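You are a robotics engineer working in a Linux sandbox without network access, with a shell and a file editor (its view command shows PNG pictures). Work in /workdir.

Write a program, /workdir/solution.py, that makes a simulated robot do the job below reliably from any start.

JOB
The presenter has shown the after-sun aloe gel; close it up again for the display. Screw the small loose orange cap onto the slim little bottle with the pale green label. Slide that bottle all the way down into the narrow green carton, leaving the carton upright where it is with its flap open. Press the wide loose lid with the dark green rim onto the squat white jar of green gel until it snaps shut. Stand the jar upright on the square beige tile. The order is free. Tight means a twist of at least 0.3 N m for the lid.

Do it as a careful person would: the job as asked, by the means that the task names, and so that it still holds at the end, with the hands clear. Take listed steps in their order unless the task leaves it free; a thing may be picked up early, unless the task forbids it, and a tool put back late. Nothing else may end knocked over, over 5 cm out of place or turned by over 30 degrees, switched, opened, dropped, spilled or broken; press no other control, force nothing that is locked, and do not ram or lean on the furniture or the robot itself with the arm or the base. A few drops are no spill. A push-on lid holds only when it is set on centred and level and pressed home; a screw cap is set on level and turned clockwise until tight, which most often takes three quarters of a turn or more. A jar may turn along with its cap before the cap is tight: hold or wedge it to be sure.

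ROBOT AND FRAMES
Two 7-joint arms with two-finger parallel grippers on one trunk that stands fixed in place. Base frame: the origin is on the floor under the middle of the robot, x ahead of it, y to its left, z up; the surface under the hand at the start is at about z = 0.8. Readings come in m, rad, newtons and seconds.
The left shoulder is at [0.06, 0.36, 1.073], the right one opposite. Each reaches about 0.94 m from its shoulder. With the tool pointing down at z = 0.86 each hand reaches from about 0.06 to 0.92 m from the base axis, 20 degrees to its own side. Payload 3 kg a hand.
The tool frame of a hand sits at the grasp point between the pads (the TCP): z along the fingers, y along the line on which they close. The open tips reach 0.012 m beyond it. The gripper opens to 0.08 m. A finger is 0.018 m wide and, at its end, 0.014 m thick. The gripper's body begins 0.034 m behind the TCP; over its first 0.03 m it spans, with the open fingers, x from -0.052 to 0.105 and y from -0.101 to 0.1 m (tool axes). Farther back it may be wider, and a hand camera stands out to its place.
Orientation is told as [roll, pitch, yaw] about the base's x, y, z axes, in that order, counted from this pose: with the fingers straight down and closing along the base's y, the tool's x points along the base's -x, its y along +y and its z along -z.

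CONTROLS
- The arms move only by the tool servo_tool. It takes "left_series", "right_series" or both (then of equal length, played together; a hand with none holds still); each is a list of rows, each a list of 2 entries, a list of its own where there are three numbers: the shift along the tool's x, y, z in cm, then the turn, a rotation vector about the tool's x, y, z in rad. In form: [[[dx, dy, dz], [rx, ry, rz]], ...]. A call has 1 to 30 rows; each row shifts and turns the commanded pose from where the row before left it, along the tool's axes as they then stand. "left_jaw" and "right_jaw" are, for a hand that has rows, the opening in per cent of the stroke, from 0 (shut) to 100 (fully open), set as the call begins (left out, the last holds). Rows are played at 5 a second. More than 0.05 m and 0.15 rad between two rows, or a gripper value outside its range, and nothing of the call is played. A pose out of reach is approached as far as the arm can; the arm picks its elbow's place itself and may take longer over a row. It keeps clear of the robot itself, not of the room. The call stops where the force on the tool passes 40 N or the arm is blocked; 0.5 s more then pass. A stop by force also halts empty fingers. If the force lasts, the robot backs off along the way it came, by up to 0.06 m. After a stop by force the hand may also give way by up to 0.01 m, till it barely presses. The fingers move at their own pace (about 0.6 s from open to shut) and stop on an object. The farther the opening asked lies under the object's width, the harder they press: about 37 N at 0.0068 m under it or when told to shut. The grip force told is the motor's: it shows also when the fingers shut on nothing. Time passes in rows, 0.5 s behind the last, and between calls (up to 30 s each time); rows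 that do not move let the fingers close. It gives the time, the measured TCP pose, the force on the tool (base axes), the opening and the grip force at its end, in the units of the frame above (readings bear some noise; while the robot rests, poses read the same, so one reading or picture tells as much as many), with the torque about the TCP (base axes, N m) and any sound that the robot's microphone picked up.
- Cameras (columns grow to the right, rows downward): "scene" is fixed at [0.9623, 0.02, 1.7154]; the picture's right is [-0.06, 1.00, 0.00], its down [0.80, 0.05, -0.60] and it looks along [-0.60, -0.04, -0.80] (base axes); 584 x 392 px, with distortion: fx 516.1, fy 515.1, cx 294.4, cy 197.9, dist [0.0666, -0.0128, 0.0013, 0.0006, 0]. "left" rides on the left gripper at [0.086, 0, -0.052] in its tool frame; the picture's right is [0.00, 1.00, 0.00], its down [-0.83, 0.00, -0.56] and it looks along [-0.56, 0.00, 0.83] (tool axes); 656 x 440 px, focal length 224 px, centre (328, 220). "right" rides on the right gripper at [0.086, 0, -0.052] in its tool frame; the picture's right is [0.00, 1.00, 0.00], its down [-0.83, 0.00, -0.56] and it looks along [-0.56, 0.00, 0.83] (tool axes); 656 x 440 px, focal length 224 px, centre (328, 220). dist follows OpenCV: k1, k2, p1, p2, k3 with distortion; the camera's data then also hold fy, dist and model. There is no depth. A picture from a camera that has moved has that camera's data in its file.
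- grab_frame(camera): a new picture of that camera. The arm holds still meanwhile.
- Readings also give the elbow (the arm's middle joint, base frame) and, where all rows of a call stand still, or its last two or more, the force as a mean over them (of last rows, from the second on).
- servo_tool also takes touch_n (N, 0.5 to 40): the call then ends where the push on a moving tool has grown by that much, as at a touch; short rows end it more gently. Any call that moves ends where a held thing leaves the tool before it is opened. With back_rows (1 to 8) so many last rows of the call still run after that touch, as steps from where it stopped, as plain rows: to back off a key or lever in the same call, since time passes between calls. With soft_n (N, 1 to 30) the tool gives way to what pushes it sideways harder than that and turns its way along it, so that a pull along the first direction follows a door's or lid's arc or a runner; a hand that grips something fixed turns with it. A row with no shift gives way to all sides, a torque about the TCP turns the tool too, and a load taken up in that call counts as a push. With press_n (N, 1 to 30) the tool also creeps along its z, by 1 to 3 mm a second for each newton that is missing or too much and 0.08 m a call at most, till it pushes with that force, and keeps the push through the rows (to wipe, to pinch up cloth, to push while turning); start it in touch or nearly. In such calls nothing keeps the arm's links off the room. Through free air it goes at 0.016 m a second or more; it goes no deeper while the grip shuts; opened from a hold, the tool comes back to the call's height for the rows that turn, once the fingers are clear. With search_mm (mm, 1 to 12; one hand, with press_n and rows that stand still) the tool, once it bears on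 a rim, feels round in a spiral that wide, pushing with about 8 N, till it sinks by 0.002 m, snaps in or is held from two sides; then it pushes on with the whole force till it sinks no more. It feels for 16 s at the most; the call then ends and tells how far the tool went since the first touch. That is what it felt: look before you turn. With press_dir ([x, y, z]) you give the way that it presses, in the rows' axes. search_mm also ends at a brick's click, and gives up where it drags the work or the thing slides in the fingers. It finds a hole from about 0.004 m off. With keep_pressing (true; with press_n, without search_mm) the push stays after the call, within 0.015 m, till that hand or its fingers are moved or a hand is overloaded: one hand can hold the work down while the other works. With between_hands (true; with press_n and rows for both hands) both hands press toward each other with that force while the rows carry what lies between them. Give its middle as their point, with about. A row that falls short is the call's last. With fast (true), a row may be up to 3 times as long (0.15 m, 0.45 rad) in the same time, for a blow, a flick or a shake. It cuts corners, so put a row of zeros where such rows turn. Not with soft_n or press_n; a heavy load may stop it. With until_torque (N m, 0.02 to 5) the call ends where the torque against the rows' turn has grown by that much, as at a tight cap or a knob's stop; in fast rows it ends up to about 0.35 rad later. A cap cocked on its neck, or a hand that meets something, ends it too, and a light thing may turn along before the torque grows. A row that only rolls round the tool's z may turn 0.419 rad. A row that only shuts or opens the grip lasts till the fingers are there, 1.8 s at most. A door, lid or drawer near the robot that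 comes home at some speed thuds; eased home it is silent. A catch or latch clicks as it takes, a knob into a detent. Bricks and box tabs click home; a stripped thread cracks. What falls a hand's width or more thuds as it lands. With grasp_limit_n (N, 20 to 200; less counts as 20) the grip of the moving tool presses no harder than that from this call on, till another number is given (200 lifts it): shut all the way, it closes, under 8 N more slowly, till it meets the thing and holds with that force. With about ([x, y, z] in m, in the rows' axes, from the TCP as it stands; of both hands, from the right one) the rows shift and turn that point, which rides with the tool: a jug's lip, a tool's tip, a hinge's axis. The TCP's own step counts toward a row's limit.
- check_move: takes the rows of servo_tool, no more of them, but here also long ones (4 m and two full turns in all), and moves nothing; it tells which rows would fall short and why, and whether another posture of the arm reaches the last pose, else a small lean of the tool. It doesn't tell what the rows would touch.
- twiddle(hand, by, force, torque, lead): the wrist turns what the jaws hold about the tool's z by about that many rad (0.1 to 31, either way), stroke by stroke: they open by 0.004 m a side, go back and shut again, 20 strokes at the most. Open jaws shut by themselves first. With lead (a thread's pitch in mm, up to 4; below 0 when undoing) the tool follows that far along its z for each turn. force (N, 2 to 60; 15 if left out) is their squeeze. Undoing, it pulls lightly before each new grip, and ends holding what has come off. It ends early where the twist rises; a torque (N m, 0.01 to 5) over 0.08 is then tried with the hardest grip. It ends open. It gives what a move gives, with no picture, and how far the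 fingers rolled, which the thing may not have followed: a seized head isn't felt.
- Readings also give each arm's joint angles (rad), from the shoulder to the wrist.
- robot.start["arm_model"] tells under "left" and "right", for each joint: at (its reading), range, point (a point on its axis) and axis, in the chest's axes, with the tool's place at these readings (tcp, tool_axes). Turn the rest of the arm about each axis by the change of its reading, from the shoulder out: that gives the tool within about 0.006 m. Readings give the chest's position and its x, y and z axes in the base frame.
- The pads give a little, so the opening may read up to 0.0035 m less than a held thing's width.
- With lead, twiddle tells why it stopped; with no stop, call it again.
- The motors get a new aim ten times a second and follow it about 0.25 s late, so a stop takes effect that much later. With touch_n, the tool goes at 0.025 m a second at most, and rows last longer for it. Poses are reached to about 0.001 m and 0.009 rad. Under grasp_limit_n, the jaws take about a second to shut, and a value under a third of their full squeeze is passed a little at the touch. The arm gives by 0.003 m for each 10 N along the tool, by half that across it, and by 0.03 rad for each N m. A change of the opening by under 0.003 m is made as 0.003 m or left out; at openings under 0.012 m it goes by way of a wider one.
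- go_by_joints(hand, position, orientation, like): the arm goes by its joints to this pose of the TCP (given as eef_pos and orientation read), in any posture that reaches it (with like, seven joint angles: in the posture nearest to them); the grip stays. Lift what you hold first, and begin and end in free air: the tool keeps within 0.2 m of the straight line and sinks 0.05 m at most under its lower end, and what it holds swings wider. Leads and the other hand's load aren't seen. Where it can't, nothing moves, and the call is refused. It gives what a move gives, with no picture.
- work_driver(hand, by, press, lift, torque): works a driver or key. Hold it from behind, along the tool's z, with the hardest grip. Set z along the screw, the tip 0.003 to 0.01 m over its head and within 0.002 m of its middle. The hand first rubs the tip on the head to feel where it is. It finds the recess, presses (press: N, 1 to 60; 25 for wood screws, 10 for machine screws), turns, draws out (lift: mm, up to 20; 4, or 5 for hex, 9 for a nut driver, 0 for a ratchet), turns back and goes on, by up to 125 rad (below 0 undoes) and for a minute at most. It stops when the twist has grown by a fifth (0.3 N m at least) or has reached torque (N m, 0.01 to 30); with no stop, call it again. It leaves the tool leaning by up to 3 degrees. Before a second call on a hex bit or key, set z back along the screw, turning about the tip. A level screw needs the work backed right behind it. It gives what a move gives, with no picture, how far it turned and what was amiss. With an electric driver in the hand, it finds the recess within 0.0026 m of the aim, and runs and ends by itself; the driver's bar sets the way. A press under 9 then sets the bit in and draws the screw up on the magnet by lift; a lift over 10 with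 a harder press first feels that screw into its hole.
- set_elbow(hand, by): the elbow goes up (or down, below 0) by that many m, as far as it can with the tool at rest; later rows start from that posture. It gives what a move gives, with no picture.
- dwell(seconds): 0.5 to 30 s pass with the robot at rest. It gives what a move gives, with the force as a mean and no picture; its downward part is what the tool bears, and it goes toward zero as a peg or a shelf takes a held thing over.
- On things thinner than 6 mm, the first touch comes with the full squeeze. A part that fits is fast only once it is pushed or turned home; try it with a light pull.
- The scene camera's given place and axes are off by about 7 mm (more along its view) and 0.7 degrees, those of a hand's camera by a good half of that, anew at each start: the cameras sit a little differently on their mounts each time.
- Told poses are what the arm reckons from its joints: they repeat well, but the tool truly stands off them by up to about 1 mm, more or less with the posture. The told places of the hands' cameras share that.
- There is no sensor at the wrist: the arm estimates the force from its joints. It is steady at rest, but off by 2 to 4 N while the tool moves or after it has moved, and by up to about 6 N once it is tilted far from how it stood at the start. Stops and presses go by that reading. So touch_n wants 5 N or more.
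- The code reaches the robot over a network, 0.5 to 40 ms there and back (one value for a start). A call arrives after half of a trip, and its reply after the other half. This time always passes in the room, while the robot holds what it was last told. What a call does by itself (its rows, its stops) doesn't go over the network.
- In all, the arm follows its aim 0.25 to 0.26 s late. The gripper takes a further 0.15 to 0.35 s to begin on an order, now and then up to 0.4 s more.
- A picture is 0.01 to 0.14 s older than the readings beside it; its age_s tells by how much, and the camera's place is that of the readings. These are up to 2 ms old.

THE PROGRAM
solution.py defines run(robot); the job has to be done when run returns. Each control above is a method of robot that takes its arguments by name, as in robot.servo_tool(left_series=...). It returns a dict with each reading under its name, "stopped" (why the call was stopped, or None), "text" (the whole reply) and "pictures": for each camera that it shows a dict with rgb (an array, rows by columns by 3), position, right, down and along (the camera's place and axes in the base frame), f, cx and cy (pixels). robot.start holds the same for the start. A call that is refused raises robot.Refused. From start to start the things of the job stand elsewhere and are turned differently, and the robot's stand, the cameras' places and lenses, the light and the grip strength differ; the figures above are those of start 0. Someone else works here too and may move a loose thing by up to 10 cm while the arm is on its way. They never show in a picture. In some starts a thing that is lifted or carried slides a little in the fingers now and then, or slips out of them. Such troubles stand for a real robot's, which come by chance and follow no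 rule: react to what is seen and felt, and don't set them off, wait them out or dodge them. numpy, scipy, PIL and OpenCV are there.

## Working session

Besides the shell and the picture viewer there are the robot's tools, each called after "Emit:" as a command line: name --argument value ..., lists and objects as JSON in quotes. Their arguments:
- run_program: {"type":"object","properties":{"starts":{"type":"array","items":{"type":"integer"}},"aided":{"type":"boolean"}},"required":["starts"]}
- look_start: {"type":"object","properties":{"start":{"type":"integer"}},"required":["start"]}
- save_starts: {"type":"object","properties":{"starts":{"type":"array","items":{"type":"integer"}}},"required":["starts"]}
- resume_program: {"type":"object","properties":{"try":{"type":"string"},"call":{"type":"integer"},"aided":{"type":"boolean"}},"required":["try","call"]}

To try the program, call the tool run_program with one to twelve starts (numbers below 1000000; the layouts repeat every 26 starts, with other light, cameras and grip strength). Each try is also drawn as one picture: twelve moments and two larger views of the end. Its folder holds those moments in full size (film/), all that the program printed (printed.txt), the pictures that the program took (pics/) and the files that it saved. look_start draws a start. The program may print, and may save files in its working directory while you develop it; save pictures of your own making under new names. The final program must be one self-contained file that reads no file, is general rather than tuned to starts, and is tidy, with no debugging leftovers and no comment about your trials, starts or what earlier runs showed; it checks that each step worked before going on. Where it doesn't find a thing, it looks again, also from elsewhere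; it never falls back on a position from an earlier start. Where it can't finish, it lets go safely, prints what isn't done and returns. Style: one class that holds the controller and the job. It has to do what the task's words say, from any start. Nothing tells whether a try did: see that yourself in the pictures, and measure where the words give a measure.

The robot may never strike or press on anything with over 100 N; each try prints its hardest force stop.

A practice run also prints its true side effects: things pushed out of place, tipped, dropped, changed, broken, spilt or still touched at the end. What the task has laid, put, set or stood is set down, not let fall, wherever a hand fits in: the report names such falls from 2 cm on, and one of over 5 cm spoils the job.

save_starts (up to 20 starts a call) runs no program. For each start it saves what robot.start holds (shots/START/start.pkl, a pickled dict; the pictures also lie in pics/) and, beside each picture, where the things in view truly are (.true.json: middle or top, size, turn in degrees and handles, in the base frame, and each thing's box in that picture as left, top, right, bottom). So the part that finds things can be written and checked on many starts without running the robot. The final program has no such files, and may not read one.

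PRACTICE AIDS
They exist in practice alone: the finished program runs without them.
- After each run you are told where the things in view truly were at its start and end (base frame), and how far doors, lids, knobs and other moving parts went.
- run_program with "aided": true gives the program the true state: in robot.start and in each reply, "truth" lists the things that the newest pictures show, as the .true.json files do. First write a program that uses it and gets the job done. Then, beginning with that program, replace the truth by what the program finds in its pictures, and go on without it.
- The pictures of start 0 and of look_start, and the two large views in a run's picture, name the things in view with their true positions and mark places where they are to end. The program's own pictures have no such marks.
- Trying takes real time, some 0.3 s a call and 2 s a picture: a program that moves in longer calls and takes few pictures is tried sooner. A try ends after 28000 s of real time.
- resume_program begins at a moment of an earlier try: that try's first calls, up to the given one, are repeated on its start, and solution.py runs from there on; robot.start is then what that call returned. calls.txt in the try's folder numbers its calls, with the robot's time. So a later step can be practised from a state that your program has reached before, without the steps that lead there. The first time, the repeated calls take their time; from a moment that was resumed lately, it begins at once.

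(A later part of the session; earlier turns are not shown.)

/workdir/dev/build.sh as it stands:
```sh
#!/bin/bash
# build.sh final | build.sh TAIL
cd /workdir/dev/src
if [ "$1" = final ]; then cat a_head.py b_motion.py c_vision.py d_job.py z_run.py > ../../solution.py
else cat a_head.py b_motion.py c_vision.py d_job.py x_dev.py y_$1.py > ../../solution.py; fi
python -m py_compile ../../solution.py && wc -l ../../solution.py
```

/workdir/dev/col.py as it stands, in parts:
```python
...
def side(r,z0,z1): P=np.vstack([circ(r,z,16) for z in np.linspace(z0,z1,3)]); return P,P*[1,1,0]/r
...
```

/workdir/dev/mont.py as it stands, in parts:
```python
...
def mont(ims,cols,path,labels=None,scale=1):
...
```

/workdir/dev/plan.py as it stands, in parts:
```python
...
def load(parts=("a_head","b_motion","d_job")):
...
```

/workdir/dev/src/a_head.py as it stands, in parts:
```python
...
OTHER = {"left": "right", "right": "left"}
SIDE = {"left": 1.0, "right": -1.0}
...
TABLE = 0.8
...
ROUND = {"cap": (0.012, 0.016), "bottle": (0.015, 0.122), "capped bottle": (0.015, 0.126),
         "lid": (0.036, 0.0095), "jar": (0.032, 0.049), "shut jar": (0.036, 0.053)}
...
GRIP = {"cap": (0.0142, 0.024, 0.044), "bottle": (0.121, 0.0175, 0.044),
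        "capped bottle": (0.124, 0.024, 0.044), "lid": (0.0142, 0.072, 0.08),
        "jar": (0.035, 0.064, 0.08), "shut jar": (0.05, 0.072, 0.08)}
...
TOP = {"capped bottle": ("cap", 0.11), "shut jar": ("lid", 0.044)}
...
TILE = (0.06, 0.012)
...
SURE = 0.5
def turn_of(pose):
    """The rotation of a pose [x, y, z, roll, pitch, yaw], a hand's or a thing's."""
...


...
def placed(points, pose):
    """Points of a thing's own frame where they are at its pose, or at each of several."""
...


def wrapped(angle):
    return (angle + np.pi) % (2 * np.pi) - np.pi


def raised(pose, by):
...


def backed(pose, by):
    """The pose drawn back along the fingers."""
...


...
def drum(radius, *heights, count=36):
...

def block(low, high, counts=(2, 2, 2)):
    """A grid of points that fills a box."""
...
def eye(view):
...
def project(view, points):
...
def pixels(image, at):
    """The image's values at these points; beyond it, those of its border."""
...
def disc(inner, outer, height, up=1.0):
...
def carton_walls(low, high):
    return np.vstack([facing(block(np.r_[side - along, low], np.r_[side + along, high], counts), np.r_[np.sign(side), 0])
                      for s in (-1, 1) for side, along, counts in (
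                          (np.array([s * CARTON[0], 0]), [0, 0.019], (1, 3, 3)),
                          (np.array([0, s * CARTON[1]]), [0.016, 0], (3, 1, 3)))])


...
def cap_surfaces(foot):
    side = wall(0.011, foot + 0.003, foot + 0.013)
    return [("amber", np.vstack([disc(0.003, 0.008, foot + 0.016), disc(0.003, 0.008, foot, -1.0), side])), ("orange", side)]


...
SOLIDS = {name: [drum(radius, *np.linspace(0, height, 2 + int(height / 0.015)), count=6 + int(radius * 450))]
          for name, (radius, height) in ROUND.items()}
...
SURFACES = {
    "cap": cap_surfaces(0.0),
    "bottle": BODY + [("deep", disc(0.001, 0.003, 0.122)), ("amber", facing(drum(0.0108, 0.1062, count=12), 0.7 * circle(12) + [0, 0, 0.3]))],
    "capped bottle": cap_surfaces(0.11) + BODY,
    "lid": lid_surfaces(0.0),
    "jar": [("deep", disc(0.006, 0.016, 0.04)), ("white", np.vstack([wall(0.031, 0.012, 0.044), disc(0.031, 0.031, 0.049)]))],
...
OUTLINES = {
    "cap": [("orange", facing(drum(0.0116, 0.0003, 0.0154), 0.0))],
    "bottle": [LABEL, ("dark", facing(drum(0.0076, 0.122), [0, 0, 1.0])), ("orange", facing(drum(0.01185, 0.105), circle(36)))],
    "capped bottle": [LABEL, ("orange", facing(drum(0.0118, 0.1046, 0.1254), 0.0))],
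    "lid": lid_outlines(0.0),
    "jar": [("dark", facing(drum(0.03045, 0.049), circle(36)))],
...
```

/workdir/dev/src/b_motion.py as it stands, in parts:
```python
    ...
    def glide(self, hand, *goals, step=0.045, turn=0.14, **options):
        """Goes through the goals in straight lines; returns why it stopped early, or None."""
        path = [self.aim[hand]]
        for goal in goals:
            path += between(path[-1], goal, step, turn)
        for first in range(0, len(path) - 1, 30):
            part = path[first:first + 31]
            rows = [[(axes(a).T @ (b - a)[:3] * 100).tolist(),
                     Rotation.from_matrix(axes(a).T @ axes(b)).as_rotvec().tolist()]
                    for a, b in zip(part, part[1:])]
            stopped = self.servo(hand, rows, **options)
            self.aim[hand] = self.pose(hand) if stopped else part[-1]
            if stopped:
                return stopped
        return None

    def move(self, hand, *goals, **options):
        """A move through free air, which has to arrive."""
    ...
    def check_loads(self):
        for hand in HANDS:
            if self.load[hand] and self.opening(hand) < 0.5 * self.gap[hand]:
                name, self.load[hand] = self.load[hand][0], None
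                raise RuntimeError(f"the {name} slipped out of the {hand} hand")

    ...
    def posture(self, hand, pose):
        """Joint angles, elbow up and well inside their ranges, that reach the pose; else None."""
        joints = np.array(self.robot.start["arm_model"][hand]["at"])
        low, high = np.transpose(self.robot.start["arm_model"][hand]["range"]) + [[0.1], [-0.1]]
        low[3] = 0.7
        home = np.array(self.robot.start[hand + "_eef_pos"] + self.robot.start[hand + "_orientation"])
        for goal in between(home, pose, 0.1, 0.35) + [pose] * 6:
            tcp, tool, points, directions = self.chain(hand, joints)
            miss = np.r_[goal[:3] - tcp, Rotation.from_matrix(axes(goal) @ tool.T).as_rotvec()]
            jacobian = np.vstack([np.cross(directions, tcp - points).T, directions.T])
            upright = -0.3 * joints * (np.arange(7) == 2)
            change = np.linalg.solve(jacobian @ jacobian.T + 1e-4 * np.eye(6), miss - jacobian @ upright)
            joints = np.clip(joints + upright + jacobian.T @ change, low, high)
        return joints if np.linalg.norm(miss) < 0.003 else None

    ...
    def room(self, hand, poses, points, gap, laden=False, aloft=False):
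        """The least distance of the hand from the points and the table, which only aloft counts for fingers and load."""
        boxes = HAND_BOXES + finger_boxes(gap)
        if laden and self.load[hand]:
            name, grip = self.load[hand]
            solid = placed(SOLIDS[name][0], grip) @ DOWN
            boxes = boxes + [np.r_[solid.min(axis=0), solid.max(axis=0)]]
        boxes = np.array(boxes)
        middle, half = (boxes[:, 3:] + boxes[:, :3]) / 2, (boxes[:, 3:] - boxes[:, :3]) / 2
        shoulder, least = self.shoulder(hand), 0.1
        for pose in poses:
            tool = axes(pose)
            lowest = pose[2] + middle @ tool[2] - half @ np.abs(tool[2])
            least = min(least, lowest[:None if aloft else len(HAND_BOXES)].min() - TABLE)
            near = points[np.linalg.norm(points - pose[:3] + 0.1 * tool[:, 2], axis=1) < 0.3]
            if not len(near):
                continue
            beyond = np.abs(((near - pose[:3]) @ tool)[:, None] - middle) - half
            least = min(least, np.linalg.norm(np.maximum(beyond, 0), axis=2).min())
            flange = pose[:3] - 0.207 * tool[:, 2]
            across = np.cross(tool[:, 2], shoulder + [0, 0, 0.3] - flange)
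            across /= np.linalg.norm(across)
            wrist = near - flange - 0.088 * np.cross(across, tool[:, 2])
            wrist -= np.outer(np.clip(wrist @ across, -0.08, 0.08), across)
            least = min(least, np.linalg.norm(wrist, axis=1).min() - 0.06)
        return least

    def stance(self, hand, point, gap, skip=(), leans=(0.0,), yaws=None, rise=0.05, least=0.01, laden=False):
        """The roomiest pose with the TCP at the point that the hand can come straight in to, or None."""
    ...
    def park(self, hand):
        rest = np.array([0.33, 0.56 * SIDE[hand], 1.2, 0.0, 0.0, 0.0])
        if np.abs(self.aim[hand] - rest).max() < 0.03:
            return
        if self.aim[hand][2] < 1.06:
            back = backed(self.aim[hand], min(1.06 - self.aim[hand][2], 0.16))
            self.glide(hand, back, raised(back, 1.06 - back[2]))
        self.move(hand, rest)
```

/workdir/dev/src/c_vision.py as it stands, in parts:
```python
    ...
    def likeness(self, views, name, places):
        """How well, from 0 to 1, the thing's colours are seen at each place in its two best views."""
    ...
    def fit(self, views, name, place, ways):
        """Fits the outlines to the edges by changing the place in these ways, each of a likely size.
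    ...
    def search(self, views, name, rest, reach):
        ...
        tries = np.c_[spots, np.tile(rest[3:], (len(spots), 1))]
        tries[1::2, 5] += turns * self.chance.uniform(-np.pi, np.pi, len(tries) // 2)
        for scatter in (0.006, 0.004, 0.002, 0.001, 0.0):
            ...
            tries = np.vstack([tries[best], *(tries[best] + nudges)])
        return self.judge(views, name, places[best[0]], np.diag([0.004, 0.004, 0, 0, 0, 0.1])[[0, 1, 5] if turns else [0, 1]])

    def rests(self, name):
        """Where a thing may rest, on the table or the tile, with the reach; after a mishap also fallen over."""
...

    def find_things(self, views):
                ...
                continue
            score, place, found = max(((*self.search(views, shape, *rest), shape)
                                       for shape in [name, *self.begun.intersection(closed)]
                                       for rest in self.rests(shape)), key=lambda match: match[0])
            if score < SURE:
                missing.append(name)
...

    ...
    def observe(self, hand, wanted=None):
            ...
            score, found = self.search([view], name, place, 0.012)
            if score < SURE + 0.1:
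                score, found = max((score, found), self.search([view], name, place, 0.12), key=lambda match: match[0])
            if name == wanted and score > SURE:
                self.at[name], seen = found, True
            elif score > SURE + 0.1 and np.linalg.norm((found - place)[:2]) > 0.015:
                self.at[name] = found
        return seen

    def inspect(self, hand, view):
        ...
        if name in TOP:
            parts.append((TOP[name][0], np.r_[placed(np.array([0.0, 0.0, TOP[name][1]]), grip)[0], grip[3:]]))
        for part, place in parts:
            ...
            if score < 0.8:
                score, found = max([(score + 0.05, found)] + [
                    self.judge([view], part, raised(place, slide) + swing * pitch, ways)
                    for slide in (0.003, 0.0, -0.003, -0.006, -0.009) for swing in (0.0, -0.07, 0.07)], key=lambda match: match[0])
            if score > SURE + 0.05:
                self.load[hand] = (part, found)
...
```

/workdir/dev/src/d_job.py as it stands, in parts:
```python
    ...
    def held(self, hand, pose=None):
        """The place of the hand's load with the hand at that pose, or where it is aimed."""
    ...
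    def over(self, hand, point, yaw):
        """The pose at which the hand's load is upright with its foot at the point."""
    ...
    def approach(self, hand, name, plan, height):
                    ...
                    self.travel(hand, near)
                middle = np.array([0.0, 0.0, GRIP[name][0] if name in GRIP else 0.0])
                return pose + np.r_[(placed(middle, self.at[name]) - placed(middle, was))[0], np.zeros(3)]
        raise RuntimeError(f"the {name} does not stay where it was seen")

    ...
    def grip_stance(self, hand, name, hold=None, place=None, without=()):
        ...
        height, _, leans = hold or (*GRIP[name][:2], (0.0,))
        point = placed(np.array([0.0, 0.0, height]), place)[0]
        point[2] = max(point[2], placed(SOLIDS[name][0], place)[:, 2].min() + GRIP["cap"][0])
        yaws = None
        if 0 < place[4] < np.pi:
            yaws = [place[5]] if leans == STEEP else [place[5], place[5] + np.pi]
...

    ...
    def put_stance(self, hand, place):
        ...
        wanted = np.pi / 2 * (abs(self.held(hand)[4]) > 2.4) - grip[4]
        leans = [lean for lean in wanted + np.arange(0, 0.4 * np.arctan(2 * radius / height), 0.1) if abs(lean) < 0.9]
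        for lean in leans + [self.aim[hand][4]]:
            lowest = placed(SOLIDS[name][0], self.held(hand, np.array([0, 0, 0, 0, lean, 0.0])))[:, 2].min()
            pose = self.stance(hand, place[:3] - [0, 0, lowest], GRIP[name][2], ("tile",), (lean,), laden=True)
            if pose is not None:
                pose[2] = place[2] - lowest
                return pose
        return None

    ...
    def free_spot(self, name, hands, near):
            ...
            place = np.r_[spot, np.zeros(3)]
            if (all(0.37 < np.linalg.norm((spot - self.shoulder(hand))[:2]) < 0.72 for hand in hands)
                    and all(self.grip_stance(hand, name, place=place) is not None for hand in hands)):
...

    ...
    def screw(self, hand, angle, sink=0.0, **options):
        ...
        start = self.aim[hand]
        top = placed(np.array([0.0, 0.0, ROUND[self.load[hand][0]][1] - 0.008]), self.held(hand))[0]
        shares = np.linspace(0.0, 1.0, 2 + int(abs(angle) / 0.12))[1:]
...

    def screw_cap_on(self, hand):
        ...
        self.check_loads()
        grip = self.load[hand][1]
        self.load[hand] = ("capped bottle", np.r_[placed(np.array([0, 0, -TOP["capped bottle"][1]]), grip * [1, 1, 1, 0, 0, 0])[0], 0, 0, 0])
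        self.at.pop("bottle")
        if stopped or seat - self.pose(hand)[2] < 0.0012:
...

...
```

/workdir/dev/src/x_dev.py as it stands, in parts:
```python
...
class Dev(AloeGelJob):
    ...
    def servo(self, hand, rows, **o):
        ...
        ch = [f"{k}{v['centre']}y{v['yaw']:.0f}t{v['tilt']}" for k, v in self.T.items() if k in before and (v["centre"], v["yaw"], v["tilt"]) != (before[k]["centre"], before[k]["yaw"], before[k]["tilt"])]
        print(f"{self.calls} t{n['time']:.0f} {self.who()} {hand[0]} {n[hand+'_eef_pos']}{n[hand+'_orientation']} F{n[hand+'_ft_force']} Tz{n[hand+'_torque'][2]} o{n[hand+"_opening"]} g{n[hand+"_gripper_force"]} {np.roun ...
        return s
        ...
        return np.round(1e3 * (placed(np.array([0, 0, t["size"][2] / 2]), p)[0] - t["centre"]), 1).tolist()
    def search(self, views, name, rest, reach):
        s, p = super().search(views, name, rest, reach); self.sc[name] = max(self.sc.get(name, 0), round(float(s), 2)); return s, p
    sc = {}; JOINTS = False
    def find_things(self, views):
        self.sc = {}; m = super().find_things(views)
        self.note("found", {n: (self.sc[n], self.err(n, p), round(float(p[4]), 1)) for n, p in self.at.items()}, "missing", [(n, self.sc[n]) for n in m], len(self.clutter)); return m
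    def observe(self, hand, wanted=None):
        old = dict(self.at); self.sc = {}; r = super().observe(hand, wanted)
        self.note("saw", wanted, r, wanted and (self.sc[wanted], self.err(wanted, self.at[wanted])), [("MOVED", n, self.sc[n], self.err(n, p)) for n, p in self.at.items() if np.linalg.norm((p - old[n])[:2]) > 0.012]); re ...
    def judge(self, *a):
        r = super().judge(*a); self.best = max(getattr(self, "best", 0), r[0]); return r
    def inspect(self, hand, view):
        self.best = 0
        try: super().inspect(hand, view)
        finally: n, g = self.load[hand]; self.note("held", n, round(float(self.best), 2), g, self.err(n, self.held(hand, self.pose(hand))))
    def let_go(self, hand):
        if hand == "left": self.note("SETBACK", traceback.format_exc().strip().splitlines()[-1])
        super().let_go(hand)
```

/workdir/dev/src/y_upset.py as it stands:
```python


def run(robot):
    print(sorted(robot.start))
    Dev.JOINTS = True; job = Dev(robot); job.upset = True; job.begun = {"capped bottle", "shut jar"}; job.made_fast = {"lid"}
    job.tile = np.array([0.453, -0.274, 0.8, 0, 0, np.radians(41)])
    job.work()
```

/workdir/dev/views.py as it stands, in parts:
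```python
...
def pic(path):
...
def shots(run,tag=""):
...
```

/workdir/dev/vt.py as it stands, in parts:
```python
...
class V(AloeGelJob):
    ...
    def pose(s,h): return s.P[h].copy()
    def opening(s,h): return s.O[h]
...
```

```bash
cd /workdir/dev && python - <<'E'
def sub(p,a,b):
    s=open(p).read(); assert s.count(a)==1,(p,a,s.count(a)); open(p,"w").write(s.replace(a,b))
A,B,C,D="src/a_head.py","src/b_motion.py","src/c_vision.py","src/d_job.py"
sub(A,"disc(0.003, 0.008, foot, -1.0)","disc(0.0102, 0.0102, foot, -1.0)")
sub(C,"tries[1::2, 5] += turns * self.chance","tries[1::2, 5] += turns * (np.min(reach) > 0.02) * self.chance")
sub(C,'''        return self.judge(views, name, places[best[0]], np.diag([0.004, 0.004, 0, 0, 0, 0.1])[[0, 1, 5] if turns else [0, 1]])
''','''        score, place = self.judge(views, name, places[best[0]], np.diag([0.004, 0.004, 0, 0, 0, 0.1])[[0, 1, 5] if turns else [0, 1]])
        return score, self.right_way_round(views, place) if name == "cap" else place

    def right_way_round(self, views, place):
        """The cap's place, end for end if need be: its open end is darker than the rim around it."""
        height, doubt = ROUND["cap"][1], 0.0
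        for view in views:
            for end, outward in ((0.0, -1.0), (height, 1.0)):
                middle, rim = (placed(drum(radius, end, count=12), place) for radius in (0.003, 0.0102))
                ray = eye(view) - middle[0]
                shown = outward * turn_of(place)[:, 2] @ ray / np.linalg.norm(ray)
                if shown > 0.25 and pixels(view.free, project(view, middle)).all():
                    inside, around = (np.median(pixels(view.shade["light"], project(view, ring))) for ring in (middle, rim))
                    doubt += shown * outward * np.sign(around - 1.22 * inside)
        return np.r_[along(place, height), 0.0, np.pi - place[4], place[5] + np.pi] if doubt > 0 else place
''')
sub(A,'''def wrapped(angle):''','''def along(place, height):
    """The point of a thing's axis at that height over its foot."""
    return placed(np.array([0.0, 0.0, height]), place)[0]


def wrapped(angle):''')
s=open(A).read().replace("side - along, low], np.r_[side + along, high]","side - half, low], np.r_[side + half, high]").replace("for side, along, counts","for side, half, counts"); open(A,"w").write(s)
sub(C,"np.r_[placed(np.array([0.0, 0.0, TOP[name][1]]), grip)[0], grip[3:]]","np.r_[along(grip, TOP[name][1]), grip[3:]]")
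sub(D,'''                middle = np.array([0.0, 0.0, GRIP[name][0] if name in GRIP else 0.0])
                return pose + np.r_[(placed(middle, self.at[name]) - placed(middle, was))[0], np.zeros(3)]
''','''                top = GRIP[name][0] if name in GRIP else 0.0
                return pose + np.r_[along(self.at[name], top) - along(was, top), np.zeros(3)]
''')
sub(D,"point = placed(np.array([0.0, 0.0, height]), place)[0]","point = along(place, height)")
sub(D,"top = placed(np.array([0.0, 0.0, ROUND[self.load[hand][0]][1] - 0.008]), self.held(hand))[0]","top = along(self.held(hand), ROUND[self.load[hand][0]][1] - 0.008)")
sub(D,'''        grip = self.load[hand][1]
        self.load[hand] = ("capped bottle", np.r_[placed(np.array([0, 0, -TOP["capped bottle"][1]]), grip * [1, 1, 1, 0, 0, 0])[0], 0, 0, 0])
''','''        self.load[hand] = ("capped bottle", raised(np.r_[self.load[hand][1][:3], np.zeros(3)], -TOP["capped bottle"][1]))
''')
sub(D,"0.4 * np.arctan(2 * radius / height)","0.5 * np.arctan(2 * radius / height)")
sub(D,"all(0.37 < np.linalg.norm","all(0.45 < np.linalg.norm")
sub(B,"self.opening(hand) < 0.5 * self.gap[hand]","self.opening(hand) < 0.7 * self.gap[hand]")
sub(B,'''        low[3] = 0.7
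''','''        low[3], low[5] = 0.7, 0.5 if 0.1 < abs(pose[4]) < 1.0 else low[5]
''')
sub(B,'''        rest = np.array([0.33, 0.56 * SIDE[hand], 1.2, 0.0, 0.0, 0.0])
        if np.abs(self.aim[hand] - rest).max() < 0.03:
            return
        if self.aim[hand][2] < 1.06:
            back = backed(self.aim[hand], min(1.06 - self.aim[hand][2], 0.16))
            self.glide(hand, back, raised(back, 1.06 - back[2]))
        self.move(hand, rest)
''','''        """Takes the hand up and to its own side, and the arm back to its usual posture."""
        rest = np.array([0.33, 0.56 * SIDE[hand], 1.2, 0.0, 0.0, 0.0])
        if np.abs(self.aim[hand] - rest).max() < 0.03:
            return
        if self.aim[hand][2] < 1.06:
            back = backed(self.aim[hand], min(1.06 - self.aim[hand][2], 0.16))
            self.glide(hand, back, raised(back, 1.06 - back[2]))
        self.glide(hand, rest)
        usual = self.posture(hand, rest)
        if np.abs(self.now[hand + "_joint angles"] - usual).max() > 0.6 and self.pose(hand)[2] > 1.05:
            self.now.update(self.robot.go_by_joints(hand=hand, position=rest[:3].tolist(), orientation=[0, 0, 0], like=usual.tolist()))
            self.aim[hand] = rest
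        if np.abs(self.pose(hand) - rest).max() > 0.03:
            self.aim[hand] = self.pose(hand)
            raise RuntimeError(f"the {hand} hand did not get out of the way")
''')
sub("src/x_dev.py","Tz{n[hand+'_torque'][2]}","Tz{n[hand+'_torque'][2]}/{n[OTHER[hand]+'_torque'][2]}")
E
cat > t10.py <<'E'
from vt import *
r="/workdir/runs/014_start2001"; A=shots(r); j=V(); j.upset=True; j.begun={"shut jar","capped bottle"}; j.tile=np.array([0.453, -0.274, 0.8, 0, 0, np.radians(41)])
S=[s for s in A if s["tag"]=="survey"]
for k in range(0,len(S),4):
    vs=[j.view(s) for s in S[k:k+4]]; t=S[k]["truth"]["cap"]
    print(t["tilt"],t["yaw"],[(round(float(a),2),np.round(np.degrees(p[4:])).tolist()) for a,p in (j.search(vs,"cap",*x) for x in j.rests("cap")[:3])])
for k,s in enumerate(A):
    if s["tag"]!="survey" and not s["load"]:
        v=j.view(s); t=s["truth"]["cap"]
        print(k,t["tilt"],t["yaw"],[(round(float(a),2),np.round(np.degrees(p[4:])).tolist()) for a,p in (j.search([v],"cap",np.r_[t["centre"][:2],x[2:]],0.03) for x,_ in j.rests("cap")[:3])])
E
python t10.py
```

```text
90 -77.0 [(0.56, [0.0, 0.0]), (0.93, [90.0, 10.0]), (0.58, [0.0, 180.0])]
90 38.0 [(0.69, [0.0, 0.0]), (0.79, [90.0, 129.0]), (0.66, [0.0, 180.0])]
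180 -49.0 [(0.85, [180.0, 180.0]), (0.78, [90.0, -29.0]), (0.85, [180.0, 0.0])]
4 90 -77.0 [(0.89, [0.0, 0.0]), (0.95, [90.0, 13.0]), (0.89, [0.0, 180.0])]
5 90 -77.0 [(0.65, [0.0, 0.0]), (0.98, [90.0, 13.0]), (0.54, [0.0, 180.0])]
7 0 148.0 [(1.0, [0.0, 0.0]), (0.84, [90.0, -10.0]), (1.0, [0.0, 180.0])]
8 0 148.0 [(0.95, [0.0, 0.0]), (0.9, [90.0, -23.0]), (0.95, [0.0, 180.0])]
9 0 148.0 [(0.0, [0.0, 0.0]), (0.0, [90.0, 183.0]), (0.0, [180.0, 0.0])]
10 0 148.0 [(0.92, [0.0, 0.0]), (0.87, [90.0, 210.0]), (0.89, [0.0, 180.0])]
11 0 148.0 [(0.68, [0.0, 0.0]), (0.79, [90.0, 2.0]), (0.89, [0.0, 180.0])]
12 0 148.0 [(1.01, [0.0, 0.0]), (0.6, [90.0, -9.0]), (1.01, [0.0, 180.0])]
14 90 38.0 [(0.85, [0.0, 0.0]), (0.97, [90.0, 128.0]), (0.82, [0.0, 180.0])]
15 90 38.0 [(0.68, [0.0, 0.0]), (0.8, [90.0, -128.0]), (0.68, [0.0, 180.0])]
16 90 38.0 [(0.0, [0.0, 0.0]), (0.0, [90.0, -105.0]), (0.0, [180.0, 0.0])]
17 90 38.0 [(0.71, [0.0, 0.0]), (0.71, [90.0, -2.0]), (0.71, [0.0, 180.0])]
18 90 38.0 [(0.77, [0.0, 0.0]), (1.0, [90.0, 129.0]), (0.71, [0.0, 180.0])]
19 90 38.0 [(0.79, [0.0, 0.0]), (0.66, [90.0, -178.0]), (0.81, [0.0, 180.0])]
20 90 38.0 [(0.44, [180.0, 180.0]), (0.56, [90.0, 149.0]), (0.37, [180.0, 0.0])]
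21 90 38.0 [(0.85, [0.0, 0.0]), (0.83, [90.0, 198.0]), (0.86, [0.0, 180.0])]
22 90 38.0 [(0.7, [0.0, 0.0]), (0.98, [90.0, 131.0]), (0.64, [0.0, 180.0])]
27 90 38.0 [(0.69, [0.0, 0.0]), (0.87, [90.0, 129.0]), (0.69, [0.0, 180.0])]
28 90 38.0 [(0.66, [0.0, 0.0]), (0.98, [90.0, -52.0]), (0.53, [0.0, 180.0])]
30 180 -48.0 [(0.92, [180.0, 180.0]), (0.67, [90.0, -91.0]), (0.93, [180.0, 0.0])]
31 180 -48.0 [(0.86, [180.0, 180.0]), (0.73, [90.0, -21.0]), (0.88, [180.0, 0.0])]
32 180 -48.0 [(0.0, [0.0, 0.0]), (0.0, [90.0, -83.0]), (0.0, [180.0, 0.0])]
33 180 -48.0 [(0.92, [180.0, 180.0]), (0.86, [90.0, -135.0]), (0.92, [180.0, 0.0])]
34 180 -48.0 [(0.94, [180.0, 180.0]), (0.7, [90.0, 19.0]), (0.96, [180.0, 0.0])]
35 180 -48.0 [(0.45, [180.0, 180.0]), (0.4, [90.0, -158.0]), (0.97, [180.0, 0.0])]
36 180 -48.0 [(0.97, [180.0, 180.0]), (0.77, [90.0, -1.0]), (0.97, [180.0, 0.0])]
38 180 -47.0 [(0.93, [180.0, 180.0]), (0.66, [90.0, 83.0]), (0.94, [180.0, 0.0])]
39 180 -47.0 [(0.89, [180.0, 180.0]), (0.71, [90.0, -17.0]), (0.92, [180.0, 0.0])]
40 180 -47.0 [(0.0, [0.0, 0.0]), (0.0, [90.0, 5.0]), (0.0, [180.0, 0.0])]
41 180 -47.0 [(0.93, [180.0, 180.0]), (0.84, [90.0, -136.0]), (0.93, [180.0, 0.0])]
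42 180 -47.0 [(0.92, [180.0, 180.0]), (0.73, [90.0, -109.0]), (0.93, [180.0, 0.0])]
43 180 -47.0 [(0.39, [180.0, 180.0]), (0.35, [90.0, 10.0]), (0.97, [180.0, 0.0])]
44 180 -47.0 [(0.92, [180.0, 180.0]), (0.77, [90.0, 95.0]), (0.95, [180.0, 0.0])]
49 180 -49.0 [(0.58, [180.0, 180.0]), (0.27, [90.0, -65.0]), (0.82, [180.0, 0.0])]
50 180 -49.0 [(0.33, [180.0, 180.0]), (0.36, [90.0, 22.0]), (0.97, [180.0, 0.0])]
51 180 -49.0 [(0.86, [180.0, 180.0]), (0.68, [90.0, 171.0]), (0.92, [180.0, 0.0])]
```

```bash
cd /workdir/dev && cat > sub.py <<'E'
def sub(p,a,b):
    s=open(p).read(); assert s.count(a)==1,(p,a,s.count(a)); open(p,"w").write(s.replace(a,b))
def between(p,a,b,new):
    s=open(p).read(); i=s.index(a); k=s.index(b,i); open(p,"w").write(s[:i]+new+s[k:])
A,B,C,D,X="src/a_head.py","src/b_motion.py","src/c_vision.py","src/d_job.py","src/x_dev.py"
E
python - <<'E'
from sub import *
between(C,"    def search(self","    def right_way_round",'''    def search(self, views, name, rest, reach):
        """Score and place of the best match within that reach in x and y, resting as in the place given."""
        def places(tries):
            return np.c_[tries[:, :3] - turn_of(tries) @ [0.0, 0.0, key], tries[:, 3:]]

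        colour, surface = SURFACES[name][0]
        key, half = surface[:, 2].mean(), np.r_[reach * np.ones(2), 0.0]
        spots = along(rest, key) + block(-half, half, (half / 0.002).astype(int) + 1)
        hits = sum(pixels(view.colour[colour] * view.free, project(view, spots)) > 0.4 for view in views)
        turns, odds = name not in ROUND or lies(rest), hits ** 2 + 0.001
        spots = self.chance.choice(spots, np.clip(hits.sum() * (2 + 8 * turns), 50, 2500), p=odds / odds.sum())
        tries = np.c_[spots, np.tile(rest[3:], (len(spots), 1))]
        tries[1::2, 5] += turns * (half[0] > 0.02) * self.chance.uniform(-np.pi, np.pi, len(tries) // 2)
        for scatter in (0.006, 0.004, 0.002, 0.001, 0.0):
            best = tries[np.argsort(-self.likeness(views, name, places(tries)))[:40]]
            nudges = self.chance.normal(size=(8, len(best), 6)) * scatter * [1, 1, 0, 0, 0, 30 * turns]
            tries = np.vstack([best, *(best + nudges)])
        ways = np.diag([0.004, 0.004, 0, 0, 0, 0.1])[[0, 1, 5] if turns else [0, 1]]
        if name != "cap":
            return self.judge(views, name, places(best)[0], ways)
        best[::7, 5] = rest[5] + turns * np.linspace(-1.3, 1.3, 6)
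        score, place = first(self.judge(views, name, place, ways) for place in places(best[::7]))
        return score, self.right_way_round(views, place)

''')
between(C,"    def rests(self","    def find_things",'''    def stands(self, name, ground):
        """The ways a thing may rest on that point of the ground: after a mishap also fallen over."""
        stands = [(0.0, 0.0)]
        if self.upset and name in ("cap", "bottle", "capped bottle", "shut jar"):
            stands += [(ROUND[name][0], np.pi / 2)] + [(ROUND[name][1], np.pi)] * (name == "cap")
        return [raised(np.r_[ground, 0.0, pitch, 0.0], up) for up, pitch in stands]

    def rests(self, name):
        """Where to search for a thing, on the table and the tile, and how far around."""
        rests = [(rest, np.array([0.325, 0.52])) for rest in self.stands(name, [0.575, 0.0, TABLE])]
        if self.tile is not None and name in ROUND:
            rests += [(rest, TILE[0]) for rest in self.stands(name, along(self.tile, TILE[1]))]
        return rests + [(self.tile, 0.012)] * (name == "tile" and self.tile is not None)

''')
sub(C,'''            score, place, found = max(((*self.search(views, shape, *rest), shape)
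                                       for shape in [name, *self.begun.intersection(closed)]
                                       for rest in self.rests(shape)), key=lambda match: match[0])
''','''            score, place, found = first((*self.search(views, shape, *rest), shape)
                                        for shape in [name, *self.begun.intersection(closed)] for rest in self.rests(shape))
''')
sub(C,'''            if score < SURE + 0.1:
                score, found = max((score, found), self.search([view], name, place, 0.12), key=lambda match: match[0])
''','''            if score < SURE + 0.1:
                score, found = first([(score, found), self.search([view], name, place, 0.12)])
            if score < 0.9 and name == wanted == "cap" and self.upset:
                others = self.stands(name, np.r_[found[:2], lowest(name, found)])
                score, found = first([(score + 0.05, found)] + [self.search([view], name, rest, 0.02) for rest in others])
''')
sub(C,'''                score, found = max([(score + 0.05, found)] + [
                    self.judge([view], part, raised(place, slide) + swing * pitch, ways)
                    for slide in (0.003, 0.0, -0.003, -0.006, -0.009) for swing in (0.0, -0.07, 0.07)], key=lambda match: match[0])
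''','''                score, found = first([(score + 0.05, found)] + [
                    self.judge([view], part, raised(place, slide) + swing * pitch, ways)
                    for slide in (0.003, 0.0, -0.003, -0.006, -0.009) for swing in (0.0, -0.07, 0.07)])
''')
sub(A,'''def wrapped(angle):''','''def lies(place):
    """Whether a thing at that place is on its side."""
    return 0 < place[4] < np.pi


def lowest(name, place):
    return placed(SOLIDS[name][0], place)[:, 2].min()


def first(matches):
    """The match with the highest score."""
    return max(matches, key=lambda match: match[0])


def wrapped(angle):''')
sub(D,"placed(SOLIDS[name][0], place)[:, 2].min() + GRIP","lowest(name, place) + GRIP")
sub(D,"if 0 < place[4] < np.pi:","if lies(place):")
sub(D,'''            lowest = placed(SOLIDS[name][0], self.held(hand, np.array([0, 0, 0, 0, lean, 0.0])))[:, 2].min()
            pose = self.stance(hand, place[:3] - [0, 0, lowest], GRIP[name][2], ("tile",), (lean,), laden=True)
            if pose is not None:
                pose[2] = place[2] - lowest
''','''            foot = lowest(name, self.held(hand, np.array([0, 0, 0, 0, lean, 0.0])))
            pose = self.stance(hand, place[:3] - [0, 0, foot], GRIP[name][2], ("tile",), (lean,), laden=True)
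            if pose is not None:
                pose[2] = place[2] - foot
''')
s=open(B).read().replace("lowest = pose[2] +","bottoms = pose[2] +").replace("lowest[:None if","bottoms[:None if"); open(B,"w").write(s)
s=open(B).read().replace("for first in range(0, len(path) - 1, 30):\n            part = path[first:first + 31]","for begin in range(0, len(path) - 1, 30):\n            part = path[begin:begin + 31]"); open(B,"w").write(s)
for p in (A,C):
    s=open(p).read().replace("def first(","def best_of(").replace("= first(","= best_of("); open(p,"w").write(s)
s=open(C).read().replace("\n                                        for shape in [name, *self.begun","\n                                          for shape in [name, *self.begun"); open(C,"w").write(s)
E
python t10.py | grep -v "(0.0, "
```

```text
90 -77.0 [(0.61, [0.0, 0.0]), (0.93, [90.0, 11.0]), (0.58, [0.0, 180.0])]
90 38.0 [(0.69, [0.0, 0.0]), (0.8, [90.0, 129.0]), (0.66, [0.0, 180.0])]
180 -49.0 [(0.85, [180.0, 180.0]), (0.79, [90.0, -76.0]), (0.85, [180.0, 0.0])]
4 90 -77.0 [(0.89, [0.0, 0.0]), (0.95, [90.0, 15.0]), (0.89, [0.0, 180.0])]
5 90 -77.0 [(0.67, [0.0, 0.0]), (0.99, [90.0, 13.0]), (0.55, [0.0, 180.0])]
7 0 148.0 [(1.0, [0.0, 0.0]), (0.86, [90.0, -15.0]), (1.0, [0.0, 180.0])]
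8 0 148.0 [(0.96, [0.0, 0.0]), (0.94, [90.0, -75.0]), (0.96, [0.0, 180.0])]
10 0 148.0 [(0.94, [0.0, 0.0]), (0.89, [90.0, -21.0]), (0.93, [0.0, 180.0])]
11 0 148.0 [(0.89, [0.0, 0.0]), (0.79, [90.0, 46.0]), (0.89, [0.0, 180.0])]
12 0 148.0 [(1.01, [0.0, 0.0]), (0.63, [90.0, 75.0]), (1.01, [0.0, 180.0])]
14 90 38.0 [(0.85, [0.0, 0.0]), (0.97, [90.0, -51.0]), (0.83, [0.0, 180.0])]
15 90 38.0 [(0.69, [0.0, 0.0]), (0.81, [90.0, 134.0]), (0.69, [0.0, 180.0])]
17 90 38.0 [(0.71, [0.0, 0.0]), (0.84, [90.0, 134.0]), (0.71, [0.0, 180.0])]
18 90 38.0 [(0.77, [0.0, 0.0]), (1.0, [90.0, 132.0]), (0.71, [0.0, 180.0])]
19 90 38.0 [(0.79, [0.0, 0.0]), (1.0, [90.0, 130.0]), (0.81, [0.0, 180.0])]
20 90 38.0 [(0.44, [180.0, 180.0]), (0.68, [90.0, 129.0]), (0.37, [180.0, 0.0])]
21 90 38.0 [(0.85, [0.0, 0.0]), (1.0, [90.0, 130.0]), (0.86, [0.0, 180.0])]
22 90 38.0 [(0.7, [0.0, 0.0]), (0.98, [90.0, -49.0]), (0.65, [0.0, 180.0])]
27 90 38.0 [(0.69, [0.0, 0.0]), (0.87, [90.0, 131.0]), (0.69, [0.0, 180.0])]
28 90 38.0 [(0.66, [0.0, 0.0]), (0.98, [90.0, -51.0]), (0.54, [0.0, 180.0])]
30 180 -48.0 [(0.92, [180.0, 180.0]), (0.67, [90.0, -45.0]), (0.93, [180.0, 0.0])]
31 180 -48.0 [(0.86, [180.0, 180.0]), (0.79, [90.0, -75.0]), (0.88, [180.0, 0.0])]
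33 180 -48.0 [(0.92, [180.0, 180.0]), (0.86, [90.0, 225.0]), (0.92, [180.0, 0.0])]
34 180 -48.0 [(0.94, [180.0, 180.0]), (0.78, [90.0, -47.0]), (0.96, [180.0, 0.0])]
35 180 -48.0 [(0.45, [180.0, 180.0]), (0.44, [90.0, -15.0]), (0.97, [180.0, 0.0])]
36 180 -48.0 [(0.97, [180.0, 180.0]), (0.84, [90.0, 105.0]), (0.97, [180.0, 0.0])]
38 180 -47.0 [(0.93, [180.0, 180.0]), (0.74, [90.0, -44.0]), (0.94, [180.0, 0.0])]
39 180 -47.0 [(0.89, [180.0, 180.0]), (0.8, [90.0, -76.0]), (0.92, [180.0, 0.0])]
41 180 -47.0 [(0.93, [180.0, 180.0]), (0.87, [90.0, -22.0]), (0.93, [180.0, 0.0])]
42 180 -47.0 [(0.92, [180.0, 180.0]), (0.76, [90.0, -46.0]), (0.93, [180.0, 0.0])]
43 180 -47.0 [(0.39, [180.0, 180.0]), (0.39, [90.0, -42.0]), (0.97, [180.0, 0.0])]
44 180 -47.0 [(0.92, [180.0, 180.0]), (0.8, [90.0, -45.0]), (0.95, [180.0, 0.0])]
49 180 -49.0 [(0.58, [180.0, 180.0]), (0.42, [90.0, 42.0]), (0.82, [180.0, 0.0])]
50 180 -49.0 [(0.33, [180.0, 180.0]), (0.39, [90.0, 45.0]), (0.97, [180.0, 0.0])]
51 180 -49.0 [(0.86, [180.0, 180.0]), (0.8, [90.0, -74.0]), (0.92, [180.0, 0.0])]
```

```bash
cd /workdir/dev && sed -i 's/    print(sorted(robot.start))\n//; /print(sorted(robot.start))/d' src/y_upset.py && ./build.sh upset && cat > lg.sh <<'E'
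#!/bin/bash
# lg.sh RUN [pattern to drop]
grep -v "survey\|park\|# shot\|saw None False None \[\]${2:+\\|$2}" /workdir/runs/$1*/out.txt | sed 's/ F\[[^]]*\]//' | cut -c1-${W:-230}
E
chmod +x lg.sh
```

```text
1123 ../../solution.py
```

Emit:
resume_program --try "012_start2001" --call 79 --aided true

```text
start 2001: the program ran to its end; ended at 1391 s after 696 calls; force stops 0; side effects: none; picture: runs/015_start2001/film.png
truly, at the start (base frame, m): aloe gel bottle middle [0.34, 0.153, 0.861], turned 55.0 degrees; gel carton top [0.389, 0.089, 0.802], turned 119.0 degrees; aloe gel jar middle [0.451, -0.002, 0.825], turned -89.0 degrees; swatch tile middle [0.453, -0.274, 0.806], turned -49.0 degrees; blue shuttlecock middle [0.655, -0.218, 0.821], turned 25.0 degrees; pink shuttlecock middle [0.668, -0.116, 0.821], turned -41.0 degrees; face mask box lid middle [0.904, -0.055, 1.005], turned to -0.0 degrees (shut 0.0, open 170.0); lid middle [0.55, -0.04, 0.805], turned -90.0 degrees; diving mask middle [0.717, -0.386, 0.85], turned -90.0 degrees; lid middle [0.38, 0.28, 0.808], turned -90.0 degrees; gel carton lid middle [0.354, 0.07, 0.94], turned to 170.0 degrees (shut 0.0, open 170.0); gel carton tuck flap middle [0.338, 0.061, 0.95], turned to 19.5 degrees (shut 0.0, open 80.0); face mask sachet middle [0.748, 0.01, 0.807]; face mask box middle [0.904, -0.055, 0.902], turned -89.0 degrees; snorkel middle [0.736, -0.396, 0.824], turned -90.0 degrees; gel carton middle [0.389, 0.089, 0.868], turned 119.0 degrees
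truly, at the end (base frame, m): aloe gel bottle middle [0.387, 0.09, 0.863], turned 112.0 degrees; gel carton top [0.389, 0.089, 0.802], turned 119.0 degrees; aloe gel jar middle [0.452, -0.276, 0.837], turned -120.0 degrees; swatch tile middle [0.453, -0.274, 0.806], turned -49.0 degrees; water mist bottle trigger middle [0.48, -0.619, 0.98], turned to -0.0 degrees (shut 0.0, open 20.0); water mist bottle middle [0.48, -0.65, 0.912], turned -90.0 degrees; makeup brush middle [0.32, -0.58, 0.816], turned -70.0 degrees
truly, parts that move: face mask box lid turns from 0 (shut) to 170 (open) degrees: -0 at the start, -0 to -0 on the way, -0 at the end; gel carton lid turns from 0 (shut) to 170 (open) degrees: 170 at the start, 170 to 170 on the way, 170 at the end; gel carton tuck flap turns from 0 (shut) to 80 (open) degrees: 19.5 at the start, 19.5 to 19.5 on the way, 19.5 at the end; water mist bottle trigger turns from 0 (shut) to 20 (open) degrees: -0 at the start, -0 to -0 on the way, -0 at the end; body mask box lid turns from 0 (shut) to 170 (open) degrees: -0 at the start, -0 to -0 on the way, -0 at the end
Setback: the cap does not stand up
Setback: the cap does not stand up
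Setback: the cap does not stand up
```

```bash
cd /workdir/dev && ./lg.sh 015 | grep "found\|put/\|SETB\|held cap\|release" | sed "s/{'carton.*'cap'/cap/; s/'tile.*//; s/ Tz[^ ]*//" | cut -c1-190 | head -40; ./lg.sh 015 | grep twist
```

```text
  # found cap: (0.92, [0.1, -1.0, 0.0], 1.6), 
  # held cap 0.83 [-0.0055 -0.     -0.0151 -0.0014  0.7703  0.    ] [-0.6, -0.4, -0.9]
25 t176 put/travel l [0.5005,0.2598,0.8494][-0.002,-0.471,-1.353] o0.0227 g32.0 [0.05,0.16,0.14,2.56,1.08,0.47,-2.17]   cap[0.502,0.256,0.841]y131t17
26 t179 put/touch l [0.5004,0.2604,0.8194][-0.004,-0.471,-1.362] o0.0227 g32.3 [0.04,0.26,0.16,2.52,1.17,0.43,-2.27] TOUCH  cap[0.501,0.257,0.811]y131t17
27 t180 release/jaws l [0.5004,0.2604,0.8194][-0.004,-0.471,-1.362] o0.0437 g0.0 [0.04,0.26,0.16,2.52,1.17,0.43,-2.27]   cap[0.501,0.26,0.808]y130t0
  # found cap: (0.9, [-0.4, -0.9, 4.0], 1.6), 
  # held cap 0.92 [-0.0006  0.0001 -0.0138  0.0004 -0.0042  0.    ] [-0.8, -0.2, 0.1]
56 t236 put/travel l [0.5002,0.2599,0.8443][0.002,0.006,-0.311] o0.0227 g32.5 [-0.63,0.26,0.79,2.54,-0.42,0.46,0.22]   cap[0.501,0.261,0.838]y130t0
57 t238 put/touch l [0.5008,0.2596,0.8143][0.002,0.006,-0.311] o0.0227 g31.8 [-0.53,0.35,0.66,2.52,-0.56,0.41,0.32] TOUCH  cap[0.501,0.26,0.808]y130t0
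58 t240 release/jaws l [0.5008,0.2596,0.8142][0.002,0.006,-0.311] o0.0438 g0.0 [-0.53,0.35,0.66,2.52,-0.56,0.41,0.32]   
  # found cap: (0.87, [0.7, -1.2, 4.0], 1.6), 
  # held cap 0.87 [ 1.270e-02  0.000e+00 -1.290e-02  1.000e-04 -7.979e-01  0.000e+00] [-0.7, -0.9, -0.5]
89 t292 put/travel l [0.4997,0.2593,0.8484][0.005,0.801,-0.307] o0.0227 g32.0 [-0.35,0.65,0.65,1.91,-0.35,1.54,0.21]   cap[0.5,0.26,0.839]y120t0
90 t294 put/touch l [0.4998,0.2597,0.8178][0.005,0.803,-0.307] o0.0227 g31.9 [-0.32,0.72,0.61,1.9,-0.37,1.5,0.22] TOUCH  cap[0.5,0.261,0.808]y120t0
91 t295 release/jaws l [0.4998,0.2597,0.8178][0.005,0.801,-0.307] o0.0438 g0.1 [-0.32,0.72,0.61,1.9,-0.37,1.5,0.22]   
  # found cap: (0.9, [-0.3, -1.8, 4.0], 1.6), 
  # held cap 0.87 [ 1.190e-02 -0.000e+00 -1.300e-02 -3.000e-04 -7.928e-01  0.000e+00] [-0.6, -0.8, -0.4]
122 t347 put/travel l [0.5005,0.2598,0.8476][0.002,0.789,-0.307] o0.0226 g31.6 [-0.31,0.63,0.6,1.92,-0.32,1.52,0.19]   cap[0.5,0.261,0.838]y111t0
123 t350 put/touch l [0.4993,0.2593,0.8174][0.002,0.791,-0.307] o0.0226 g32.3 [-0.29,0.69,0.57,1.92,-0.34,1.47,0.2] TOUCH  cap[0.499,0.26,0.808]y111t0
124 t351 release/jaws l [0.4993,0.2593,0.8174][0.002,0.789,-0.307] o0.0435 g0.1 [-0.29,0.69,0.57,1.92,-0.34,1.47,0.2]   
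  # found cap: (0.91, [0.1, 0.3, 4.0], 1.6), 
  # held cap 0.94 [-0.0015  0.0001 -0.0131  0.0004 -0.0036  0.    ] [-1.5, -0.3, 0.9]
153 t407 put/travel l [0.4999,0.2593,0.8436][-0.002,0.0,-0.307] o0.0226 g32.3 [-0.18,0.19,0.37,2.56,-0.17,0.41,0.04]   cap[0.499,0.26,0.838]y111t0
154 t409 put/touch l [0.5001,0.2596,0.8136][-0.002,0.0,-0.307] o0.0226 g32.2 [-0.14,0.28,0.32,2.54,-0.25,0.34,0.1] TOUCH  cap[0.5,0.26,0.808]y111t0
155 t411 release/jaws l [0.5001,0.2595,0.8136][0.005,0.005,-0.307] o0.0435 g0.1 [-0.13,0.28,0.31,2.54,-0.26,0.35,0.11]   
  # found cap: (0.92, [-0.4, -0.3, 4.0], 1.6), 
  # held cap 0.95 [-0.0007 -0.     -0.0129 -0.0002 -0.0036  0.    ] [-1.4, 0.0, 0.1]
184 t467 put/travel l [0.5,0.2602,0.8434][0.0,0.002,-0.311] o0.0226 g32.1 [0.14,0.17,0.08,2.56,-0.04,0.41,-0.06]   cap[0.5,0.261,0.838]y111t0
185 t470 put/touch l [0.5005,0.2602,0.8131][0.0,0.004,-0.31] o0.0226 g32.1 [0.14,0.26,0.07,2.55,-0.06,0.34,-0.05] TOUCH  cap[0.501,0.261,0.808]y111t0
186 t471 release/jaws l [0.5005,0.2602,0.8131][0.0,0.004,-0.31] o0.0435 g0.0 [0.14,0.26,0.07,2.55,-0.05,0.34,-0.05]   
  # found cap: (0.88, [0.0, -1.5, 4.0], 1.6), 
  # SETBACK RuntimeError: the cap does not stand up
  # found cap: (0.91, [0.0, -1.8, 4.0], 1.6), 
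  # held cap 0.86 [ 1.250e-02  0.000e+00 -1.270e-02  4.000e-04 -7.975e-01  0.000e+00] [-0.5, -0.7, 0.0]
227 t547 put/travel l [0.5005,0.2599,0.848][0.002,0.799,-1.005] o0.0227 g31.7 [0.43,0.46,-0.03,2.07,-0.43,1.33,-0.35]   cap[0.501,0.261,0.838]y112t1
228 t550 put/touch l [0.5008,0.2598,0.8177][0.002,0.799,-1.005] o0.0227 g31.9 [0.42,0.53,-0.03,2.06,-0.43,1.28,-0.33] TOUCH  cap[0.501,0.261,0.808]y112t1
229 t551 release/jaws l [0.5008,0.2598,0.8177][0.002,0.799,-1.003] o0.0438 g0.0 [0.42,0.53,-0.03,2.06,-0.43,1.28,-0.33]   cap[0.501,0.261,0.808]y112t0
  # found cap: (0.89, [0.6, -1.6, 4.0], 1.6), 
  # held cap 0.85 [ 1.250e-02 -0.000e+00 -1.250e-02  3.000e-04 -7.987e-01  0.000e+00] [-0.8, -0.7, -0.4]
259 t601 put/travel l [0.5,0.2603,0.8479][0.007,0.799,-1.002] o0.0227 g31.6 [0.52,0.46,-0.13,2.08,-0.39,1.31,-0.38]   cap[0.5,0.261,0.838]y112t0
659 t1340 twist/screw l [0.5494,0.0993,1.0097][0.0,-0.003,0.572] Tz-0.23/0.35 o0.0227 g31.6 [-0.39,0.14,0.9,2.13,-0.14,0.93,1.16] stopped in row 3 (left hand): the torque grew by the amount asked; the commanded pose is now the mea
660 t1341 twist/screw l [0.5495,0.0993,1.0097][-0.002,-0.003,0.43] Tz0.34/0.02 o0.0227 g31.4 [-0.4,0.14,0.91,2.13,-0.14,0.93,1.02]   bottle[0.55,0.1,0.947]y43t0 cap[0.551,0.1,1.003]y54t0
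661 t1342 twist/screw l [0.5498,0.0999,1.0096][-0.003,-0.002,0.264] Tz0.51/-0.07 o0.0227 g31.2 [-0.41,0.14,0.92,2.13,-0.14,0.93,0.85]   bottle[0.55,0.101,0.947]y43t0 cap[0.551,0.101,1.003]y44t0
662 t1343 twist/screw l [0.5493,0.0997,1.0096][-0.002,-0.006,0.098] Tz0.47/-0.03 o0.0229 g32.0 [-0.42,0.14,0.93,2.13,-0.14,0.93,0.69]   bottle[0.55,0.1,0.947]y43t0 cap[0.55,0.101,1.003]y42t0
663 t1344 twist/screw l [0.5487,0.0996,1.01][0.0,-0.005,-0.06] Tz0.43/0.01 o0.0229 g31.6 [-0.44,0.14,0.94,2.13,-0.14,0.93,0.53]   bottle[0.551,0.1,0.947]y43t0 cap[0.551,0.1,1.004]y42t0
664 t1345 twist/screw l [0.5495,0.1,1.0096][0.004,-0.002,-0.216] Tz0.58/-0.27 o0.0227 g31.6 [-0.44,0.15,0.96,2.13,-0.15,0.93,0.38]   bottle[0.551,0.1,0.947]y42t0 cap[0.551,0.101,1.003]y42t0
665 t1346 twist/screw l [0.5493,0.0997,1.0095][0.002,-0.003,-0.199] Tz0.02/0.1 o0.0227 g31.1 [-0.44,0.14,0.95,2.13,-0.15,0.93,0.4]   bottle[0.55,0.1,0.947]y43t0 cap[0.551,0.1,1.003]y43t0
```

```bash
cd /workdir/dev && cat > t11.py <<'E'
from vt import *
r="/workdir/runs/015_start2001"; S=json.load(open(r+"/shots.json")); files=sorted(glob.glob(r+"/pics/*.png"))
j=V(); j.upset=True
idx=[k for k,s in enumerate(S) if s["tag"].endswith("survey")][:28]
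ims=[]
for k in range(0,len(idx),4):
    vs=[]
    for i in idx[k:k+4]: S[i]["pic"]=pic(files[i]); vs.append(j.view(S[i]))
    t=S[idx[k]]["truth"]["cap"]; out=[]
    for x in j.rests("cap")[:2]:
        a,p=j.search(vs,"cap",*x); out.append((round(float(a),2),round(float(j.likeness(vs,"cap",p[None])[0]),2),[round(float(j.fit([v],"cap",p,np.diag([.002,.002,0,0,0,.05])[[0,1,5]])[1]),2) for v in vs]))
        if k==4:
          for v in vs:
            im=cv2.resize(v.shot["pic"]["rgb"],None,fx=8,fy=8,interpolation=cv2.INTER_CUBIC); u=(project(v,placed(OUTLINES["cap"][0][1][:,:3],p))+.5)*8
            cv2.polylines(im,[cv2.convexHull(u.astype(np.int32))],True,(0,0,255),1); ims.append(cv2.getRectSubPix(im,(260,260),tuple(map(float,u.mean(0)))))
    print(t["tilt"],out)
mont(ims,4,"v/a.png")
E
python t11.py
```

```text
90 [(0.62, 0.88, [0.71, 0.5, 0.0, 0.57]), (0.91, 1.01, [0.95, 0.93, 0.0, 0.92])]
0 [(0.88, 1.02, [0.95, 0.94, 0.94, 0.91]), (0.9, 1.01, [0.75, 0.85, 0.91, 0.88])]
0 [(0.83, 1.02, [0.96, 0.87, 0.82, 0.86]), (0.87, 1.02, [0.7, 0.75, 0.77, 0.82])]
0 [(0.88, 1.01, [0.96, 0.9, 0.91, 0.85]), (0.9, 1.02, [0.75, 0.78, 0.82, 0.82])]
0 [(0.86, 1.02, [0.96, 0.87, 0.94, 0.88]), (0.91, 1.02, [0.74, 0.79, 0.9, 0.88])]
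0 [(0.89, 1.02, [0.96, 0.85, 0.94, 0.89]), (0.91, 1.01, [0.74, 0.79, 0.92, 0.87])]
0 [(0.85, 1.01, [0.96, 0.87, 0.85, 0.92]), (0.88, 1.02, [0.71, 0.75, 0.75, 0.85])]
```

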